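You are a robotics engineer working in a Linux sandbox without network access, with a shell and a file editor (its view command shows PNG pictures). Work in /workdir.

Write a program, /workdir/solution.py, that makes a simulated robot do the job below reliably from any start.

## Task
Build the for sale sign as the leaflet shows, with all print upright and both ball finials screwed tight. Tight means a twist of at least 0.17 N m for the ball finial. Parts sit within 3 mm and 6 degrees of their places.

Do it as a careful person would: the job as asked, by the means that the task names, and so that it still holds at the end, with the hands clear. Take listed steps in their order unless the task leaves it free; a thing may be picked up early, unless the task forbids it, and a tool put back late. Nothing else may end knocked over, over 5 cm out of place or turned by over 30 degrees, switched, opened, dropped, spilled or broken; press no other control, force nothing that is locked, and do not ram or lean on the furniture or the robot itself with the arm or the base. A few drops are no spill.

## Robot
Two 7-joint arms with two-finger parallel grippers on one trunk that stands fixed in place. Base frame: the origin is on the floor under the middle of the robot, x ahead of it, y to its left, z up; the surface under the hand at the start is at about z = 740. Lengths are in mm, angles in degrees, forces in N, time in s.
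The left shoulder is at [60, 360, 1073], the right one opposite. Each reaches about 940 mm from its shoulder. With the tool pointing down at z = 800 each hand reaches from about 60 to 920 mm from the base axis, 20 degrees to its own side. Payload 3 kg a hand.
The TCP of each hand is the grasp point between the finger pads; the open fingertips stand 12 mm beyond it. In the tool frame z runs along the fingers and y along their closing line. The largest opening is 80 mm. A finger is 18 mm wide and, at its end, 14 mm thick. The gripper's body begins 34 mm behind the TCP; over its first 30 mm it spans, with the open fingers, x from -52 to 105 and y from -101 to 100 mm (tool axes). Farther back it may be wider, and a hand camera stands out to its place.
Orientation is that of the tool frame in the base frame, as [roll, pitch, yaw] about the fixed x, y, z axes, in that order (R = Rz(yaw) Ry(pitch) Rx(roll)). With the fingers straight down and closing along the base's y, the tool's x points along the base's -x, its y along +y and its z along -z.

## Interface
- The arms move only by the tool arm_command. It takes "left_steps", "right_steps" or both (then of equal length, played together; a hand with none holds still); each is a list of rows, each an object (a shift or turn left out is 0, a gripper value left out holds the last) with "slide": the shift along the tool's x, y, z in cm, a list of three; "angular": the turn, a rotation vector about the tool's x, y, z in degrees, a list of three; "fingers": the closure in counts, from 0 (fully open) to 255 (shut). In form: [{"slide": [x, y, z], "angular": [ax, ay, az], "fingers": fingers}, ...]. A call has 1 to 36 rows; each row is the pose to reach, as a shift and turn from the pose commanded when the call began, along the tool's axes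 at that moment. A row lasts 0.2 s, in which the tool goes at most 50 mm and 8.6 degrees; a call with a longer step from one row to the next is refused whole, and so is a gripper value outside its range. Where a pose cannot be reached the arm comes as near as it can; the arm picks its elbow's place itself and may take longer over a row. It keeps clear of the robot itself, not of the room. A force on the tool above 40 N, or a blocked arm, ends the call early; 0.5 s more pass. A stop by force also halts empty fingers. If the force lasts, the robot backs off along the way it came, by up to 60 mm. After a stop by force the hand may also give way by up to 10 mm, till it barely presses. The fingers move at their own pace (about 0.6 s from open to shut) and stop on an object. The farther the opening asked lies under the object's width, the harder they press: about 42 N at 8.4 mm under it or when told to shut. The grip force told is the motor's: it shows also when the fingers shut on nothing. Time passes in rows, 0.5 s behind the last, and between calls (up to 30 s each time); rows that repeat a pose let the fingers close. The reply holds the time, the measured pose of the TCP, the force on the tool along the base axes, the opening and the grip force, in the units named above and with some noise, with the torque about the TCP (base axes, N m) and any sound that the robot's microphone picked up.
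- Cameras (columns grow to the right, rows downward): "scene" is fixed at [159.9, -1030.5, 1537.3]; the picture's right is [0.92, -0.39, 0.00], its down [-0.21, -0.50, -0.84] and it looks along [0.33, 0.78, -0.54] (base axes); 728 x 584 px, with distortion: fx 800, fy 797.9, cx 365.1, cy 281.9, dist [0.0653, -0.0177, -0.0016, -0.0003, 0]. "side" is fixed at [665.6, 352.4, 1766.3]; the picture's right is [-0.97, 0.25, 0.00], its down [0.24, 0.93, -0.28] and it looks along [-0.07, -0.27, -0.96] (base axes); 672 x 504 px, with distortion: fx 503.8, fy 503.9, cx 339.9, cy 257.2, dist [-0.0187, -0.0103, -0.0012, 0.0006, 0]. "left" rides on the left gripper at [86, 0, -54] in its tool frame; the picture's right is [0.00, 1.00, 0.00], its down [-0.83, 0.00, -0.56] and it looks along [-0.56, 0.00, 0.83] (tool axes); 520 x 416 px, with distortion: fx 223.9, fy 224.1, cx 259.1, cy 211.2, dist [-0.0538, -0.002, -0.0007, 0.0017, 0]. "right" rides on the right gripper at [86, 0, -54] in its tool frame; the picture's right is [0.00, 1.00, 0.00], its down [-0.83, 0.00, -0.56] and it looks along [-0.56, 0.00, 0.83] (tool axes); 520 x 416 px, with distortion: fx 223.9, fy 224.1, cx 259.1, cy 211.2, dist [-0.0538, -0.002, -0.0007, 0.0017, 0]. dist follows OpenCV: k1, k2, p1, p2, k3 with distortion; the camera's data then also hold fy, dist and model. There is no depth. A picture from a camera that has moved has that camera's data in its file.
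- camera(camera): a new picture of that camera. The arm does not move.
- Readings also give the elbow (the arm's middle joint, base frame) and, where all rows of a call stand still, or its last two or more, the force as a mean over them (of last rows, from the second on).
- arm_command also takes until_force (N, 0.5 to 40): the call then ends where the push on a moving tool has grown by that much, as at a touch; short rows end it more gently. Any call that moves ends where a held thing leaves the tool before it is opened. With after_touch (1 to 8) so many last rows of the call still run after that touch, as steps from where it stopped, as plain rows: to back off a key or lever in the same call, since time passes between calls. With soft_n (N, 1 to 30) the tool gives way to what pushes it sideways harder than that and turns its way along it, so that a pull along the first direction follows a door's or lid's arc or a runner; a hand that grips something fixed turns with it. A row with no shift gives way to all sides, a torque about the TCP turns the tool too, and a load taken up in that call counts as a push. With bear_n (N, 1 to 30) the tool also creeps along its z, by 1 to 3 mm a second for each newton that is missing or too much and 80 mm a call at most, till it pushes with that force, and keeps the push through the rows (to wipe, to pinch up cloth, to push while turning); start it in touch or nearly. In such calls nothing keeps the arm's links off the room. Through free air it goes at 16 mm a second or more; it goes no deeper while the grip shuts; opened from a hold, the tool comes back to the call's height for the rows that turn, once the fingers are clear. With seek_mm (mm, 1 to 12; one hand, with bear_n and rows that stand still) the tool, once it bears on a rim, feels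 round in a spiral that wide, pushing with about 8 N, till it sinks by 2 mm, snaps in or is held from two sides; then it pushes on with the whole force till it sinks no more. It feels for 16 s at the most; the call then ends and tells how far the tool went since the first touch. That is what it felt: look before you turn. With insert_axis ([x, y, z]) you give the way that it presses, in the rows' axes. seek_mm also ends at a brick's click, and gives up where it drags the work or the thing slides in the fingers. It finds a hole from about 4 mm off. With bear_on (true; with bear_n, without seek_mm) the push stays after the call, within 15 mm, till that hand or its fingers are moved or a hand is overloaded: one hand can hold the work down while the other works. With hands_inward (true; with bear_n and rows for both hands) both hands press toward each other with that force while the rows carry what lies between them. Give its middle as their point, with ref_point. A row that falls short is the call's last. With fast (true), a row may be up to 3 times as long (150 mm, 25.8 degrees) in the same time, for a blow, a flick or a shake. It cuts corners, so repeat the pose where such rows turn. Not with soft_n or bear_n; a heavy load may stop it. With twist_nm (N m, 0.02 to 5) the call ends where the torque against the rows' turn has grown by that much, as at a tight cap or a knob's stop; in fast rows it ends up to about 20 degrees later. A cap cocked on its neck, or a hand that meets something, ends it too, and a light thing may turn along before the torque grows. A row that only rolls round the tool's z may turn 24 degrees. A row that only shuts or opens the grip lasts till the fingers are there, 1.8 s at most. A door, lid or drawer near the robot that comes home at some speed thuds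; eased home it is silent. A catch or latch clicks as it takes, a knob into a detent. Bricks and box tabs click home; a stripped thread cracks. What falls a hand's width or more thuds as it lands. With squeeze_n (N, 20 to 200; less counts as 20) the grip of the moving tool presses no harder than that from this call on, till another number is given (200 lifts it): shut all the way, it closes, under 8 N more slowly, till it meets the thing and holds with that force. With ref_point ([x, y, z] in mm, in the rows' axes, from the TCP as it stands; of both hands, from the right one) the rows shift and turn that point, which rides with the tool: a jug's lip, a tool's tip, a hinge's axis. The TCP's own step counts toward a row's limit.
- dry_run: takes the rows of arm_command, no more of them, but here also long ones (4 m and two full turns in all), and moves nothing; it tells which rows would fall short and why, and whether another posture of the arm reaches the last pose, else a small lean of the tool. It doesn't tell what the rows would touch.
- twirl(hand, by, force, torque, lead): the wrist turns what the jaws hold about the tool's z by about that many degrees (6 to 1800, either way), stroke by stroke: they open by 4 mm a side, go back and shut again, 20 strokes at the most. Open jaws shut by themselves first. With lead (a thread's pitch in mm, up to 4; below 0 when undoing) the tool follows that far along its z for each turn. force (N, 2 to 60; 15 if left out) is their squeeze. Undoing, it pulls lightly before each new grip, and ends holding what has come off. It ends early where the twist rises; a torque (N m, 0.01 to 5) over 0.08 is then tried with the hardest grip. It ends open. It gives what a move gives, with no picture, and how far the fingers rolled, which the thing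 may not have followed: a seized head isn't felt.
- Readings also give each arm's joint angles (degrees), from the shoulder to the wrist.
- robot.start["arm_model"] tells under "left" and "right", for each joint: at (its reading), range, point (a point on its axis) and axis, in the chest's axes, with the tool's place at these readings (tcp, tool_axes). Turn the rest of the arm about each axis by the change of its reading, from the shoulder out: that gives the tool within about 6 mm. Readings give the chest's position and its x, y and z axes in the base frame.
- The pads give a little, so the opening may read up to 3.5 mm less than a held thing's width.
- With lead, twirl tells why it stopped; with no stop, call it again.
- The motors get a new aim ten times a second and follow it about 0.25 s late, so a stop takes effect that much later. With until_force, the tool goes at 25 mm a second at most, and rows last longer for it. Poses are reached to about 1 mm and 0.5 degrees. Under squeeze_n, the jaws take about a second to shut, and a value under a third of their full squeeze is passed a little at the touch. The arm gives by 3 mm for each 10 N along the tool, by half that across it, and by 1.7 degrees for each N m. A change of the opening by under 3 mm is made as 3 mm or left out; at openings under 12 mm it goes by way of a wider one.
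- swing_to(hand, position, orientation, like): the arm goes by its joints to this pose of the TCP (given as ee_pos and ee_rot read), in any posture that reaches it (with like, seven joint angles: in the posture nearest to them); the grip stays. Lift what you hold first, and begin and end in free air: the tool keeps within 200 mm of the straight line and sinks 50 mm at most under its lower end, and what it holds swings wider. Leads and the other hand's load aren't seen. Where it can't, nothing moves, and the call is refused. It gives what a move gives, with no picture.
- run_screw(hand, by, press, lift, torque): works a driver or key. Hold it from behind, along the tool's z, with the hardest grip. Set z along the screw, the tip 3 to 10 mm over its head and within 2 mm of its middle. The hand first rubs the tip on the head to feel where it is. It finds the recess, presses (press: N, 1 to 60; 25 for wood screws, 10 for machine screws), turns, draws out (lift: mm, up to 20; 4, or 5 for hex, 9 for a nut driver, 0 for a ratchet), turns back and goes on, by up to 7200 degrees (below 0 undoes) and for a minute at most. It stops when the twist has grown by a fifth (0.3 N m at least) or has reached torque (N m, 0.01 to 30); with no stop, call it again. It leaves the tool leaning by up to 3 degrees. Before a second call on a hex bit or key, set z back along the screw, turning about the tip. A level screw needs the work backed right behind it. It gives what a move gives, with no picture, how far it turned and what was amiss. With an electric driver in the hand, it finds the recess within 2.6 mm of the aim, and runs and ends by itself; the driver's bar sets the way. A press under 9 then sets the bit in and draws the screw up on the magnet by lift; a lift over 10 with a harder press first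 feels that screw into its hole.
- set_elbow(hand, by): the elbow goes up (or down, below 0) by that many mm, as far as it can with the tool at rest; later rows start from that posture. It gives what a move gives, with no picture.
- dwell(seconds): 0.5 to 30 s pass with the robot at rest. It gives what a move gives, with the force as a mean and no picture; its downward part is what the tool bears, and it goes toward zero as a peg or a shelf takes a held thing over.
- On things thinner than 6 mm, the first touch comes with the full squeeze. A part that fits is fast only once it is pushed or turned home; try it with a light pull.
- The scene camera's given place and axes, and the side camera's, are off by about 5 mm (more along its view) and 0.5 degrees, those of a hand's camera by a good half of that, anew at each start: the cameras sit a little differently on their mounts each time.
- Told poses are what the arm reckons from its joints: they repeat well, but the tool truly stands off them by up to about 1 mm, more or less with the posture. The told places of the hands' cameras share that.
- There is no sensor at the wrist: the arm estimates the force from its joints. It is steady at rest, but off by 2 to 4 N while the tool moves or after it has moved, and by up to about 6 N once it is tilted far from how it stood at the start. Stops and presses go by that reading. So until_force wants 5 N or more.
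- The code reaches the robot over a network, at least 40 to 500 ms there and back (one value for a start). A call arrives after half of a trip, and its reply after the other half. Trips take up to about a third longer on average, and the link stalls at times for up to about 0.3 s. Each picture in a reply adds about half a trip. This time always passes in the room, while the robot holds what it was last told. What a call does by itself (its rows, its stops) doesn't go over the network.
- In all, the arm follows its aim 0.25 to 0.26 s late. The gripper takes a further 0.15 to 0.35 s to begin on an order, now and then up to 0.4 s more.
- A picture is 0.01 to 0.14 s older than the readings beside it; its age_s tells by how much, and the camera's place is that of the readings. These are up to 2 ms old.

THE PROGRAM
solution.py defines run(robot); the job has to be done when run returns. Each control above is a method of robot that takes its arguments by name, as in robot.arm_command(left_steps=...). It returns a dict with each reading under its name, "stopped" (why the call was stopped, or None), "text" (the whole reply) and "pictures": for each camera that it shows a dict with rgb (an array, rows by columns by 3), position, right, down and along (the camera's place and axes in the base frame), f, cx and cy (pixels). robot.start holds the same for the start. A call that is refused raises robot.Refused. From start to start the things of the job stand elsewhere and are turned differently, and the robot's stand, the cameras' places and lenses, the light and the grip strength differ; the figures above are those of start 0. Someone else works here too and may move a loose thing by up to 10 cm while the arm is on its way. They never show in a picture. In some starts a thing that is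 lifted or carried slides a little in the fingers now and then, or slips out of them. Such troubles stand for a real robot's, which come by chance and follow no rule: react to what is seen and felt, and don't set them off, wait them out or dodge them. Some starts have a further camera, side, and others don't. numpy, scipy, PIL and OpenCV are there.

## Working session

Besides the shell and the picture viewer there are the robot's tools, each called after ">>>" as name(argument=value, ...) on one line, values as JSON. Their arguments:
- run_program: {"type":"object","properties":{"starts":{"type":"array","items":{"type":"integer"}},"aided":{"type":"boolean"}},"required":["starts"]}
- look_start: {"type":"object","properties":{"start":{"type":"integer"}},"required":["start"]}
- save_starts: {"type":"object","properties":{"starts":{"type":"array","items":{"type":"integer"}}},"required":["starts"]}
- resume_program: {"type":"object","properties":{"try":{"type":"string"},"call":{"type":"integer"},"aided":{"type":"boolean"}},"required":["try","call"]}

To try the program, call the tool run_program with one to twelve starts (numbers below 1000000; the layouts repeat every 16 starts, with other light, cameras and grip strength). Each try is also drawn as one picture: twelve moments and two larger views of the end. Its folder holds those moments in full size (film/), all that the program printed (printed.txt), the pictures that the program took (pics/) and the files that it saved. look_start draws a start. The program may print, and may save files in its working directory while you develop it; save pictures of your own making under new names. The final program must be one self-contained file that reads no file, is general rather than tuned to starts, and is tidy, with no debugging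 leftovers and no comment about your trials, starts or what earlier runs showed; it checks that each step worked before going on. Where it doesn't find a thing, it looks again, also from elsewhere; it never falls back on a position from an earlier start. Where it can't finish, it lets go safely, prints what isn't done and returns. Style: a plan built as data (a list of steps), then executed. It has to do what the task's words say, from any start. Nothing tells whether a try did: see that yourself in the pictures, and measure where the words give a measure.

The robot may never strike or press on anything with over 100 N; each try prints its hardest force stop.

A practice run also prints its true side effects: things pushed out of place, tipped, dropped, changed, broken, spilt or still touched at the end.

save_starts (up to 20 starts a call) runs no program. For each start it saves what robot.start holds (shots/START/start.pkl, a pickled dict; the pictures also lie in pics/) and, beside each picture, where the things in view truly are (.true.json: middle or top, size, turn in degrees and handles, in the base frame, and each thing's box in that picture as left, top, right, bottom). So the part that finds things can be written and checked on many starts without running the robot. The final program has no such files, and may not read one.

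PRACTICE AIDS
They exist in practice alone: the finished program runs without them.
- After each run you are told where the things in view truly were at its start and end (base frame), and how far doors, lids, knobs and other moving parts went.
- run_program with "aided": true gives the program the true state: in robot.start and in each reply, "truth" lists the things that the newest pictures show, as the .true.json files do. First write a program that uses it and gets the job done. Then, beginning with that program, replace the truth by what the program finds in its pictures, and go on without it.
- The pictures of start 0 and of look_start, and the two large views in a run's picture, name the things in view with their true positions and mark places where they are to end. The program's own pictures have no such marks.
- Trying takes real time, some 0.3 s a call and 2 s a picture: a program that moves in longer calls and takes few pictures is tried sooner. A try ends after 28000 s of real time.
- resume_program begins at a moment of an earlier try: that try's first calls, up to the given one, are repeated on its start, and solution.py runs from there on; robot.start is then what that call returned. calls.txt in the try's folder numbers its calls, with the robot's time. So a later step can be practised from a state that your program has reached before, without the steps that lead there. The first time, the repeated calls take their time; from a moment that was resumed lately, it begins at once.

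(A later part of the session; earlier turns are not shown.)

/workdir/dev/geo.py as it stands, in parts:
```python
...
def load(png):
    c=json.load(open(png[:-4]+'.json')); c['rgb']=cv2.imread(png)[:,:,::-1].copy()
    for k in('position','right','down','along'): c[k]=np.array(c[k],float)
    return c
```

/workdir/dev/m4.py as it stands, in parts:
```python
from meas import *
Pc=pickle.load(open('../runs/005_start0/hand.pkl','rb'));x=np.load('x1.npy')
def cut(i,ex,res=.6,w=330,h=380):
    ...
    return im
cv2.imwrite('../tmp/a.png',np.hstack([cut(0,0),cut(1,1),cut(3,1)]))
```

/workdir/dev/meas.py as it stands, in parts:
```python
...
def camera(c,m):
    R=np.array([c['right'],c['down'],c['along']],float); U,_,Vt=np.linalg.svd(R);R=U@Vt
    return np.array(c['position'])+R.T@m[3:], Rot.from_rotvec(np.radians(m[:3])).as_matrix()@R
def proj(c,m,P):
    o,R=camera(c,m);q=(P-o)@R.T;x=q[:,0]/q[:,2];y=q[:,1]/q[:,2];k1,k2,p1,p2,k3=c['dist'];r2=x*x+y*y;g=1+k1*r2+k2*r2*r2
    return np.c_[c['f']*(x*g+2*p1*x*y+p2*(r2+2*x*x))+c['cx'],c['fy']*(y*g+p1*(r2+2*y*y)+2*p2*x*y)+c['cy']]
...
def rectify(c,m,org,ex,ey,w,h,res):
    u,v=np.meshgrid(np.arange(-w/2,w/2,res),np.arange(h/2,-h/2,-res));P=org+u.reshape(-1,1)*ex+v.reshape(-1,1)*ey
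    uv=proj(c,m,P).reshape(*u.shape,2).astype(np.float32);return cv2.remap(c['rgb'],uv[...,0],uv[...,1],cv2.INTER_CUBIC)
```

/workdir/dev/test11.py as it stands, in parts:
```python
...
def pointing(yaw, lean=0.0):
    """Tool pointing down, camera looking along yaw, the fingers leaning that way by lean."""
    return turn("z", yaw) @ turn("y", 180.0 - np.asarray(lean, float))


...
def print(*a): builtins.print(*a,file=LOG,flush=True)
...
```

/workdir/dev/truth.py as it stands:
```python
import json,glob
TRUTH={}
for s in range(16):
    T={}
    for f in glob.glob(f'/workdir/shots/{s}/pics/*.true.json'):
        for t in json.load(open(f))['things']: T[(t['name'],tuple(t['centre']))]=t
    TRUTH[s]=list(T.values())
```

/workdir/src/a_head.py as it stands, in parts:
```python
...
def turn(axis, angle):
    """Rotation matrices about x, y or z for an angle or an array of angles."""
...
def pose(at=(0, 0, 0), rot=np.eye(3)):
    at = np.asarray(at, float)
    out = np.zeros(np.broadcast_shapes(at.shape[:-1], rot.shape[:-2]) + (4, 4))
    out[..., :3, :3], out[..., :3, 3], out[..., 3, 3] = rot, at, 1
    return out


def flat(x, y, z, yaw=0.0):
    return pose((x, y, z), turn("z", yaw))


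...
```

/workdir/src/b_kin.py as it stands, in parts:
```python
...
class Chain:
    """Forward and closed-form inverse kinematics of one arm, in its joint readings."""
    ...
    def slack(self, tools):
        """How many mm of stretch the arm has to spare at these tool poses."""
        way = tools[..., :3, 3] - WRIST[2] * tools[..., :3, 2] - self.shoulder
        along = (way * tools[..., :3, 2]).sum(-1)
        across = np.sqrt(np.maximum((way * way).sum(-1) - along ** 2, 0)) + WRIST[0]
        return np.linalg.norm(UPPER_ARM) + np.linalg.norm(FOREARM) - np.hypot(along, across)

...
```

```bash
cd /workdir; grep -v ^STOP runs/011_start0/log.txt | sed 's/stopped in row/row/; s/the commanded pose.*//; s/the force on the tool//' | cut -c1-200 | tail -n +9; cat runs/011_start7/log.txt | cut -c1-200
```

```text
strip shut 66.9 err [ 0.6 -1.5  5.1] rot [2.  0.  0.5] z 778.1 F [-3.  -3.1 12.5] o 3.2 
strip lifted 70.1 err [ 0.5  0.6 -0.1] rot [-0.  -0.1  0.1] z 952.9 F [-0.4  1.8 -0.8] o 3.2 
strip table touch 76.9 err [-0.9 -0.3  6.6] rot [-0.3  0.2 -0.3] z 778.7 F [-0.6  1.5  2. ] o 3.2 row 2 (left hand):  changed by as much as was asked; 
strip table seek 94.3 err [-1.  -1.2  4.8] rot [ 0.6 -0.  -2. ] z 776.9 F [-2.8  3.9  7.2] o 3.2 the left tool went since the first touch: [-0.1, -0.2, -0.8]
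strip table touch 95.5 err [-1.1 -2.3  4.7] rot [ 0.7 -0.1 -1.9] z 776.8 F [-1.4 -0.2  6.3] o 3.2 row 2 (left hand):  changed by as much as was asked; 
strip table seek 112.5 err [-1.9 -0.6  4.8] rot [ 0.6 -0.1 -3.8] z 776.9 F [0.7 1.6 6.9] o 3.2 the left tool went since the first touch: [-0.8, 1.6, 0.2]
strip table touch 113.8 err [-1.9 -1.3  5.3] rot [ 0.3 -0.1 -3.2] z 777.4 F [0.9 1.5 2.5] o 3.2 row 2 (left hand):  changed by as much as was asked; 
strip table seek 127.6 err [ 0.4 -0.2  0.6] rot [3.2 0.3 1.6] z 772.7 F [-0.4  1.2 -0.1] o 3.2 the left tool went since the first touch: [1.8, 1.2, -4.8] | row 2 (left hand):  passed its limit at 40 N
strip table open 129.1 err [0.2 1.  0.5] rot [3.2 0.3 1.7] z 772.6 F [-0.4  0.1  0.8] o 20.2 
strip2 shut 142.8 err [-0.4 -0.1  0. ] rot [-0.1 -0.1 -0.1] z 767.0 F [-0.3 -0.7  2.1] o 4.0 
strip2 lifted 145.9 err [-0.3  0.5  0. ] rot [-0.1  0.   0. ] z 947.0 F [-1.5 -0.6  0. ] o 3.0 
strip touch 155.0 err [ 0.2  0.1 45.4] rot [ 0.1 -0.1  0.1] z 836.4 F [1.2 0.3 1.1] o 3.0 
strip open 156.2 err [ 0.1  0.1 45.5] rot [ 0.1 -0.1  0.1] z 836.5 F [1.2 0.3 1.4] o 20.0 
panel shut 169.4 err [-0.3  0.2 -0.1] rot [0.1 0.1 0.1] z 832.9 F [ 0.3 -0.2  0.6] o 3.4 
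panel lifted 172.7 err [-0.5 -0.1  0.3] rot [0.1 0.1 0.1] z 1013.3 F [-0.7  0.7 -1.9] o 3.4 
panel touch 181.0 err [-0.1  0.2  0. ] rot [ 0.  -0.  -0.1] z 882.9 F [ 1.2 -1.6  2.9] o 3.4 row 20 (left hand):  changed by as much as was asked; 
panel open 182.2 err [-0.2  0.2 -0.1] rot [ 0.  -0.  -0.1] z 882.8 F [ 1.4 -1.5  2.6] o 20.4 
tile shut 194.7 err [-0.1  0.1 -0.2] rot [-0.1 -0.1  0.2] z 793.8 F [-0.3 -1.6 -0.2] o 41.0 
tile touch 204.4 err [ 0.3 -0.   2.3] rot [-0.1 -0.1 -0.2] z 800.1 F [ 0.8 -1.2  1.3] o 41.0 row 5 (left hand):  changed by as much as was asked; 
tile seek 220.0 err [-0.7 -0.8  1.6] rot [0.6 1.5 0.8] z 799.4 F [-0.9  0.7  1.1] o 41.0 the left tool went since the first touch: [-1.2, -0.9, -0.6] | row 2 (left hand): it sank and bears again, or i
tile touch 221.3 err [-0.7 -0.8  1.6] rot [0.6 1.5 0.8] z 799.4 F [0.4 0.4 0.1] o 41.0 row 1 (left hand):  changed by as much as was asked; 
tile open 222.7 err [-0.5 -0.7  1.6] rot [0.6 1.5 0.8] z 799.4 F [0.3 0.3 0.2] o 46.0 
tile shut 234.2 err [0.  0.  0.1] rot [ 0.1 -0.1  0.1] z 794.1 F [ 0.4 -0.7  2.4] o 41.0 
tile touch 243.8 err [11.6 -2.  46.2] rot [-0.7 -6.6  0.7] z 844.3 F [ 0.3 -0.6  2.4] o 41.0 row 2 (left hand):  changed by as much as was asked; 
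tile seek 255.2 err [27.8 -0.5 13.1] rot [ -0.6 -14.5   0.6] z 811.2 F [0.4 0.3 1.3] o 41.0 the left tool went since the first touch: [15.6, 1.6, -32.8] | row 2 (left hand): it sank and bears again, o
tile touch 256.5 err [27.9 -0.8 13.1] rot [ -0.4 -14.7   0.7] z 811.2 F [ 0.5 -0.5  0.6] o 41.0 row 2 (left hand):  changed by as much as was asked; 
tile seek 273.9 err [27.8 -0.6 12.6] rot [ -1.2 -15.   -4.8] z 810.7 F [ 4.2 -6.   7.8] o 41.0 the left tool went since the first touch: [-0.3, 0.6, -0.4]
tile touch 275.3 err [27.8 -1.3 12.2] rot [ -1.1 -15.5  -4.2] z 810.3 F [ 1.  -2.1  2.5] o 41.0 row 3 (left hand):  changed by as much as was asked; 
tile seek 292.7 err [27.8 -2.2 11.5] rot [ -1.6 -17.2  -9.1] z 809.6 F [3.1 1.8 6.2] o 41.0 the left tool went since the first touch: [-0.6, -1.1, -0.5]
tile open 294.5 err [27.5 -2.1 11.3] rot [ -1.7 -17.   -9. ] z 809.4 F [ 1.  -0.3  0. ] o 46.0 
tile shut 305.5 err [-0.1 -0.2  0.1] rot [ 0.1 -0.   0.2] z 794.1 F [ 0.9 -1.   1.8] o 41.0 
tile touch 315.4 err [ 2.5  0.7 28.2] rot [ 0.1 -0.4  0.2] z 826.3 F [-0.2 -1.5  0.6] o 41.0 row 3 (left hand):  changed by as much as was asked; 
tile seek 322.9 err [15.1  0.7 16.5] rot [ 0.4 -9.2  0.8] z 814.6 F [0.  0.5 2.7] o 41.0 the left tool went since the first touch: [12.0, -0.1, -10.9] | row 2 (left hand): it sank and bears again, or 
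tile touch 324.3 err [15.5  0.4 16.3] rot [ 0.4 -9.7  1. ] z 814.4 F [ 0.  -0.8  3.3] o 41.0 row 3 (left hand):  changed by as much as was asked; 
tile seek 341.5 err [18.  -2.2 13.1] rot [ 0.3 -8.9  0.9] z 811.2 F [ 0.6 -1.2 11. ] o 41.0 the left tool went since the first touch: [2.9, -2.3, -2.8]
tile touch 342.7 err [17.8 -1.8 13. ] rot [ 0.3 -8.9  1.6] z 811.1 F [ 2.  -2.2  2.2] o 41.0 row 2 (left hand):  changed by as much as was asked; 
tile seek 360.1 err [17.9 -2.1 12.3] rot [-0.1 -8.8 -1.6] z 810.4 F [-4.4 -1.9 10.8] o 41.0 the left tool went since the first touch: [0.3, -0.2, -0.8]
tile open 362.9 err [17.7 -2.8 12.2] rot [-0.1 -8.8 -1.1] z 810.3 F [-1.   0.7  2. ] o 46.0 
holder shut 377.4 err [ 2.3 -2.4  2.2] rot [ 0.  -1.9  0. ] z 868.3 F [ 0.4 -0.2 -0.5] o 0.0 
holder lifted 380.6 err [-4.2  0.9 -2.1] rot [ 0.2 -2.   0.5] z 967.9 F [0.  0.  0.8] o 0.0 
holder touch 388.3 err [ 0.5 -0.2 -2.8] rot [0.2 0.1 0.1] z 875.5 F [ 1.7 -0.1  1.6] o 0.0 
holder open 389.7 err [-0.  -0.2 -3.1] rot [0.2 0.1 0.1] z 875.2 F [ 1.6 -0.4  1.3] o 40.0 
pack shut 400.3 err [ 0.  -0.1  0.2] rot [ 0.2  0.5 -0.1] z 891.8 F [-1.  -0.6  1. ] o 0.0 
pack lifted 402.7 err [ 0.3 -0.4 -0.6] rot [ 0.2  0.4 -0.1] z 983.4 F [-0.5 -1.6 -0.4] o 0.0 
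pack touch 410.6 err [-0.1  0.1 -3. ] rot [-0.   0.1  0. ] z 903.8 F [1.  1.1 1.2] o 0.0 
pack open 412.2 err [-0.1  0.  -3. ] rot [-0.   0.1  0. ] z 903.8 F [1.  1.  1.1] o 30.0 
pen shut 425.3 err [0.2 0.  0.4] rot [ 0.1 -0.1  0.2] z 860.4 F [-0.7  0.4  1.5] o 8.2 
pen lifted 428.7 err [-0.3 -0.2 -0.6] rot [ 0.1 -0.   0.1] z 1059.4 F [-0.4 -0.2 -0.1] o 8.2 
pen touch 435.7 err [ 0.6 -0.1 -0.2] rot [-0.1 -0.  -0.2] z 858.2 F [-0.3 -0.1  0.4] o 8.2 row 6 (right hand):  changed by as much as was asked; 
pen open 437.1 err [-0.3  0.3 -0.1] rot [-0.1 -0.  -0.2] z 858.3 F [0. 0. 0.] o 30.2 
left [ 0.  -0.4 -0.9] [ 0.  -0.9  0.4]
rod 11.1 err [-0.4 -0.4  0.2] rot [-0.  0.  0.] z 900.2 F [ 1.   0.3 -1.9] o 7.5 
right [-0.   0.4 -0.9] [-0.   0.9  0.4]
rod 18.7 err [-0.   0.3 -0.3] rot [-0.   0.3  0. ] z 899.7 F [-3.8 -1.7  1.3] o 7.5 
both 25.5 err [ 0.   0.5 -2.5] rot [ 0.2  0.2 -0. ] z 897.5 F [ 1.   1.1 -2.3] o 7.5 
both 25.5 err [ 1.  -2.8 -1.5] rot [-0.3  0.1 -0.1] z 898.5 F [-1.4 -7.4  1.3] o 7.5 
```

View /workdir/runs/011_start0/film.png

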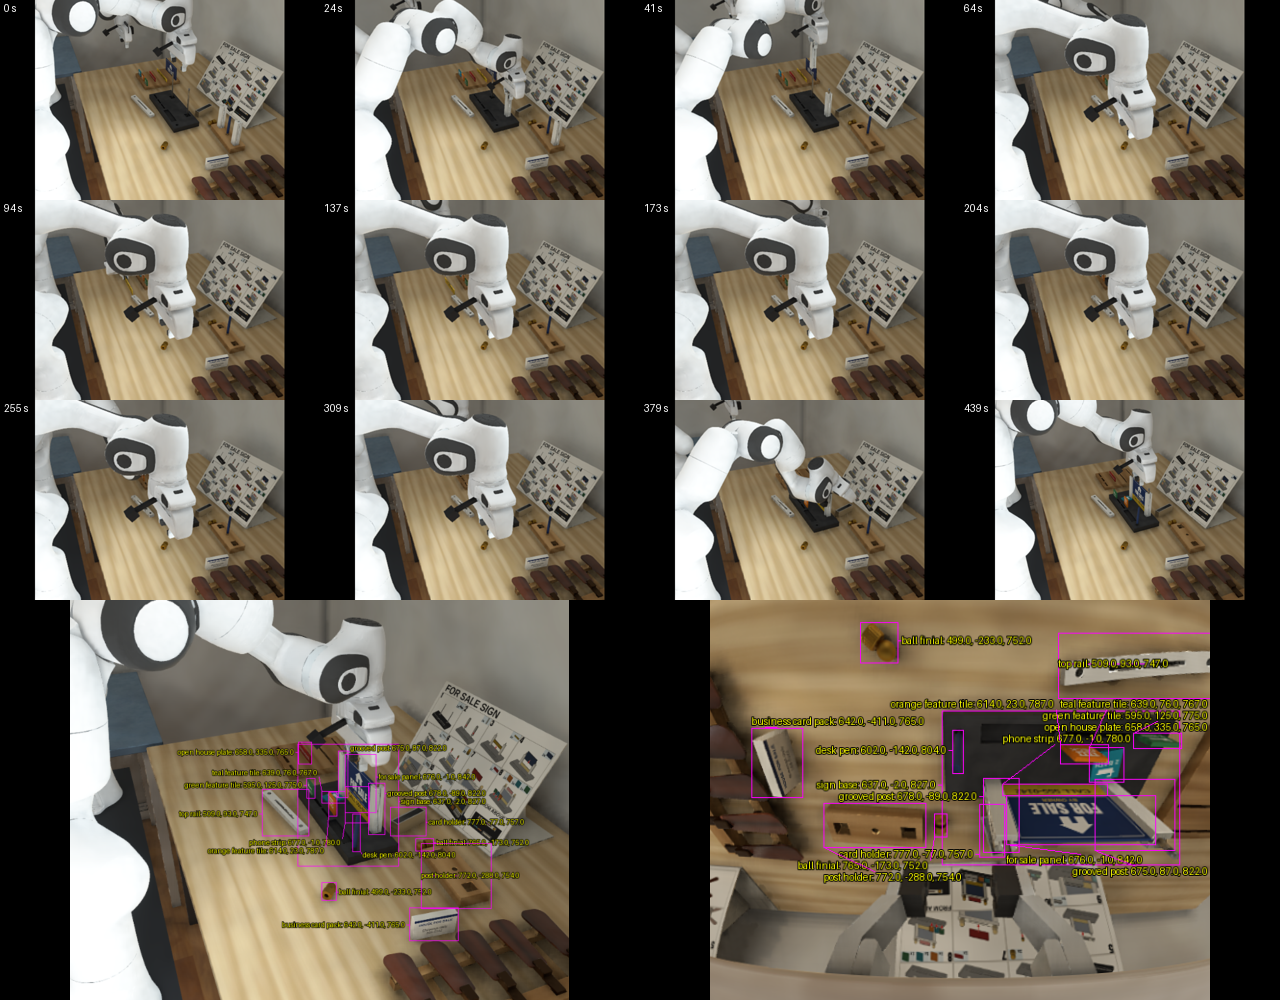

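```bash
cd /workdir
python3 -c "
import pickle,numpy as np,cv2
s=pickle.load(open('runs/004_start0/close0.pkl','rb'))
print([(i,c['tag']) for i,c in enumerate(s)])
ims=[s[i]['rgb'][:,:,::-1] for i in (2,8,10,13,14,16,17,18,20,21,22,23)]
cv2.imwrite('tmp/a.png',np.vstack([np.hstack(ims[3*k:3*k+3]) for k in range(4)]))
"
```

```text
[(0, 'base'), (1, 'base'), (2, 'base'), (3, 'base'), (4, 'base'), (5, 'recess'), (6, 'slots'), (7, 'rod'), (8, 'rail'), (9, 'finial'), (10, 'finial'), (11, 'finial'), (12, 'pack'), (13, 'post'), (14, 'stand'), (15, 'stand'), (16, 'holder'), (17, 'base'), (18, 'base'), (19, 'base'), (20, 'base'), (21, 'rack'), (22, 'rack'), (23, 'tiles')]
```

View /workdir/tmp/a.png

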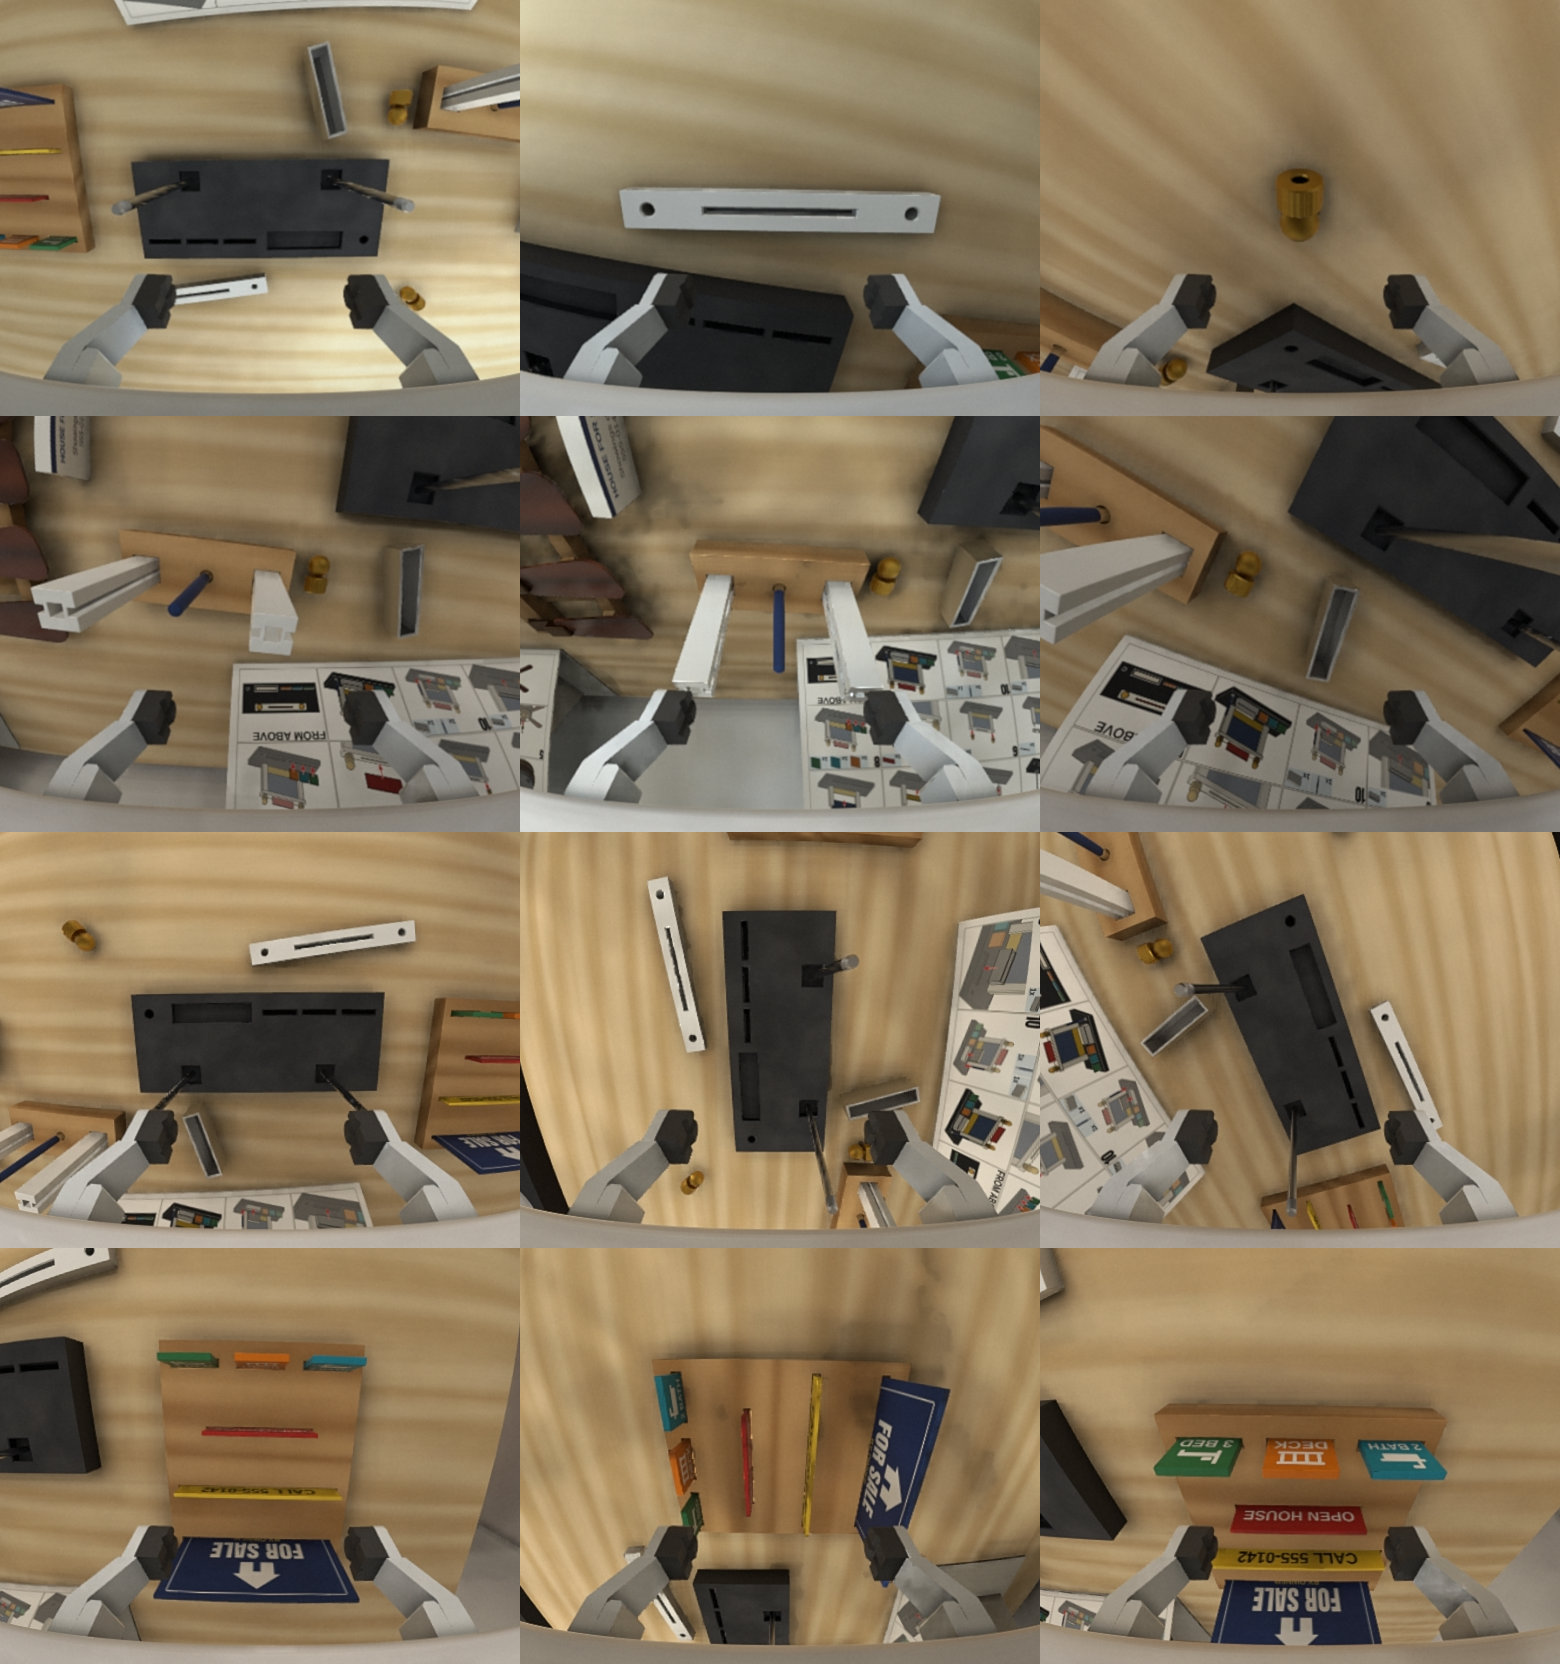

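```bash
cd /workdir/dev && cat > m5.py <<'E'
from meas import *
Pc=pickle.load(open('../runs/005_start0/hand.pkl','rb'));x=np.load('x1.npy')
def cut(i,ex,res=.3,w=240,h=190,cx=0):
    c=Pc[i];org=c['op']+c['oR']@np.array([cx,0,-70.])
    im=rectify(c,x[10:16],org,c['oR'][:,ex],-c['oR'][:,2],w,h,res)[:,:,::-1].copy()
    for u in range(-120,141,10):
        X=int((u-cx+w/2)/res)
        if u%20==0: cv2.putText(im,str(u),(X-10,12),0,.35,(0,0,255))
        for v in range(-20,161,10):
            Y=int((h/2-(v-70))/res);cv2.circle(im,(X,Y),1,(0,0,255),-1)
            if u==0 and v%20==0: cv2.putText(im,str(-v),(2,Y),0,.35,(0,0,255))
    print(i,c['oR'].T@(c['position']-c['op']))
    return im
cv2.imwrite('../tmp/a.png',np.hstack([cut(0,0,cx=20),cut(1,1)]))
print(len(Pc))
E
python3 m5.py
```

```text
0 [ 26.13937187 327.86762952 -70.05748175]
1 [328.08824075 -23.11285078 -71.05576972]
5
```

View /workdir/tmp/a.png

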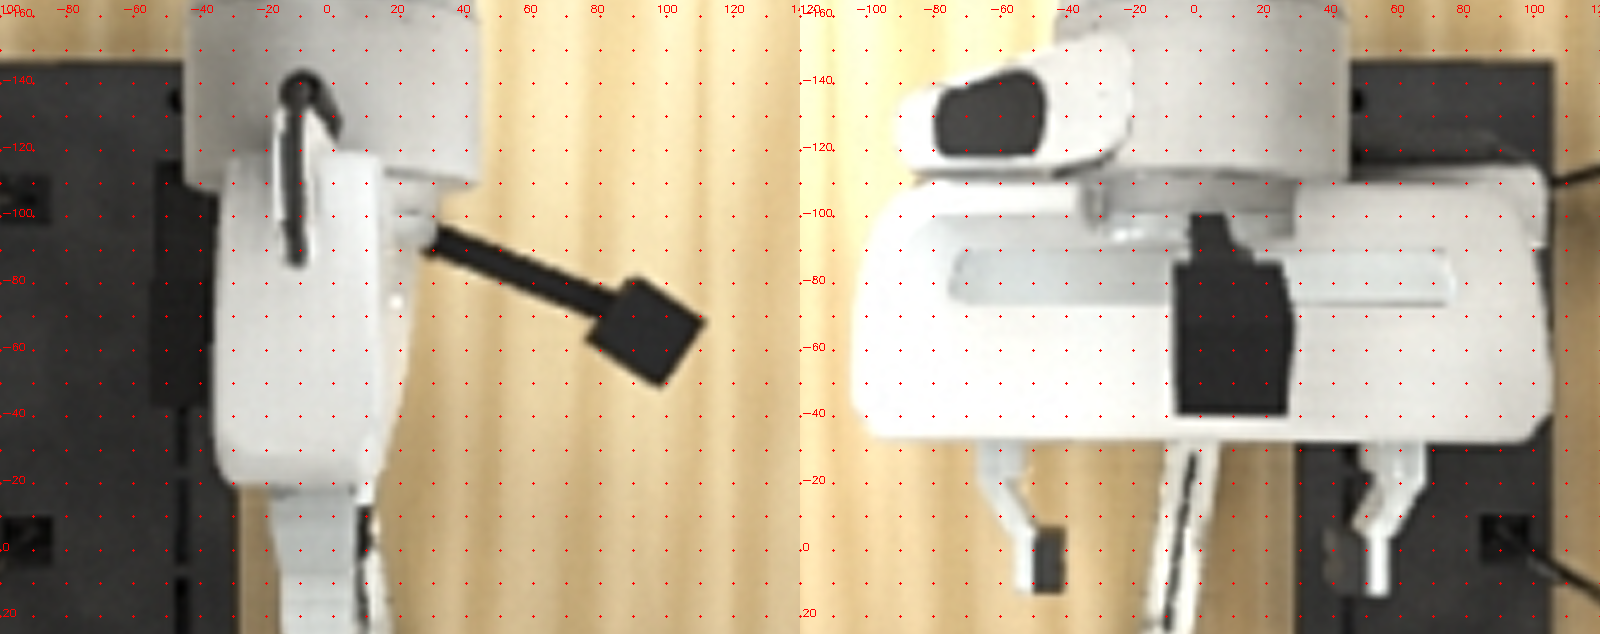

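```bash
cd /workdir/dev && cat > m6.py <<'E'
from meas import *
Pc=pickle.load(open('../runs/005_start0/hand.pkl','rb'))
ims=[]
for i in (2,3,4):
    c=Pc[i];print(i,(c['oR'].T@(c['position']-c['op'])).round())
    uv=proj(c,np.zeros(6),(c['op']+c['oR']@np.array([0,0,-70.]))[None])[0].astype(int)
    ims.append(cv2.resize(cv2.getRectSubPix(c['rgb'],(200,200),(float(uv[0]),float(uv[1])))[:,:,::-1],(500,500),interpolation=cv2.INTER_CUBIC))
cv2.imwrite('../tmp/a.png',np.hstack(ims))
E
python3 m6.py
```

```text
2 [328. -23. -71.]
3 [-328.   24.  -70.]
4 [-199.   14.  -20.]
```

View /workdir/tmp/a.png

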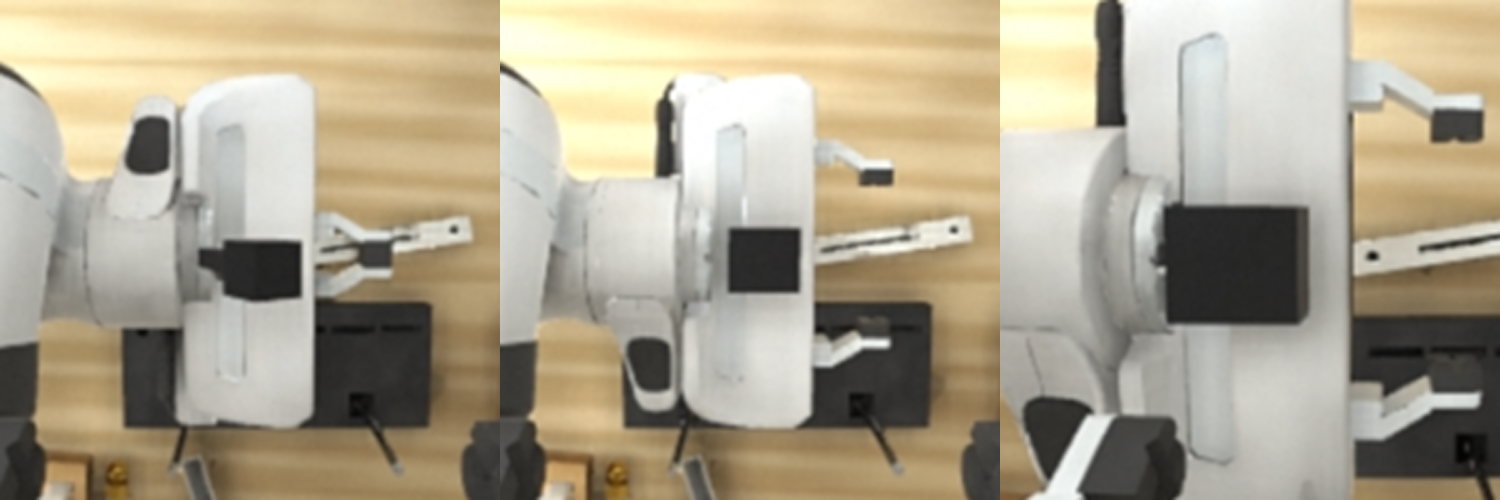

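```bash
cd /workdir && cat > dev/reach.py <<'E'
import sys,pickle;sys.path.insert(0,'dev')
exec(open('src/a_head.py').read());exec(open('src/b_kin.py').read())
from truth import TRUTH
np.set_printoptions(suppress=True,precision=0,linewidth=200)
for L in range(16):
    st=pickle.load(open(f'shots/{L}/start.pkl','rb'));C=Chain(st,'left')
    t=[t for t in TRUTH[L] if t['name']=='for sale panel'][0];P=flat(*t['centre'][:2],746,t['yaw'])
    out=[]
    for u in(0,-40,-72):
        out.append([C.slack(P@pose([u,0,87],turn('x',r)@pointing(0,l))) for r,l in((0,0),(0,20),(0,-20),(5,0))])
    t2=[t for t in TRUTH[L] if t['name']=='phone strip'][0];P=flat(*t2['centre'][:2],746,t2['yaw'])
    print(L,C.shoulder,t['centre'],t['yaw'],*np.array(out),'strip',np.array([C.slack(P@pose([75*g,0,27],pointing(90-90*g,-45))) for g in(-1,1)]))
E
python3 dev/reach.py
```

```text
0 [  60.  360. 1073.] [778.0, 333.0, 792.0] -91.0 [ 88.  85.  82. 105.] [ 88.  81.  86. 105.] [ 86.  76.  87. 103.] strip [100.  91.]
1 [  60.  360. 1073.] [867.0, 324.0, 792.0] -66.0 [ -1.  26. -36.  14.] [ 16.  40. -16.  32.] [28. 50. -2. 44.] strip [109. -94.]
2 [  60.  360. 1073.] [767.0, 201.0, 792.0] -97.0 [82. 85. 71. 99.] [ 85.  84.  78. 102.] [ 85.  81.  81. 103.] strip [112.  67.]
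3 [  60.  360. 1073.] [775.0, 263.0, 792.0] -104.0 [ 85.  73.  88. 102.] [79. 64. 87. 96.] [74. 55. 84. 90.] strip [ 67. 118.]
4 [  60.  360. 1073.] [826.0, 288.0, 792.0] -88.0 [37. 42. 24. 54.] [41. 43. 32. 58.] [43. 42. 37. 60.] strip [77. 19.]
5 [  60.  360. 1073.] [829.0, 225.0, 792.0] -80.0 [26. 45. -2. 42.] [39. 55. 14. 55.] [47. 61. 25. 64.] strip [113. -43.]
6 [  60.  360. 1073.] [712.0, 360.0, 792.0] -89.0 [154. 151. 149. 171.] [154. 146. 152. 171.] [152. 141. 154. 169.] strip [161. 152.]
7 [  60.  360. 1073.] [815.0, 239.0, 792.0] -85.0 [42. 55. 21. 59.] [51. 60. 33. 68.] [56. 63. 42. 73.] strip [106.  -5.]
8 [  60.  360. 1073.] [780.0, 391.0, 792.0] -87.0 [ 86.  82.  81. 103.] [ 85.  78.  84. 102.] [ 83.  72.  85. 100.] strip [96. 91.]
9 [  60.  360. 1073.] [673.0, 187.0, 792.0] -93.0 [170. 180. 150. 186.] [177. 183. 161. 194.] [181. 184. 169. 198.] strip [220. 120.]
10 [  60.  360. 1073.] [861.0, 201.0, 792.0] -93.0 [-10.  -4. -24.   7.] [ -5.  -2. -16.  12.] [ -3.  -3. -10.  14.] strip [ 36. -29.]
11 [  60.  360. 1073.] [620.0, 175.0, 792.0] -101.0 [217. 220. 203. 234.] [220. 219. 211. 237.] [221. 217. 216. 238.] strip [241. 184.]
12 [  60.  360. 1073.] [710.0, 216.0, 792.0] -96.0 [141. 144. 129. 158.] [144. 143. 136. 161.] [145. 141. 140. 162.] strip [170. 119.]
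13 [  60.  360. 1073.] [604.0, 99.0, 792.0] -106.0 [203. 209. 186. 220.] [208. 210. 196. 225.] [211. 209. 202. 228.] strip [238. 162.]
14 [  60.  360. 1073.] [726.0, 182.0, 792.0] -117.0 [117.  98. 127. 134.] [108.  85. 122. 124.] [ 99.  73. 115. 115.] strip [ 75. 169.]
15 [  60.  360. 1073.] [862.0, 179.0, 792.0] -92.0 [-16.  -6. -32.   1.] [ -9.  -3. -22.   8.] [ -5.  -2. -16.  12.] strip [ 40. -45.]
```

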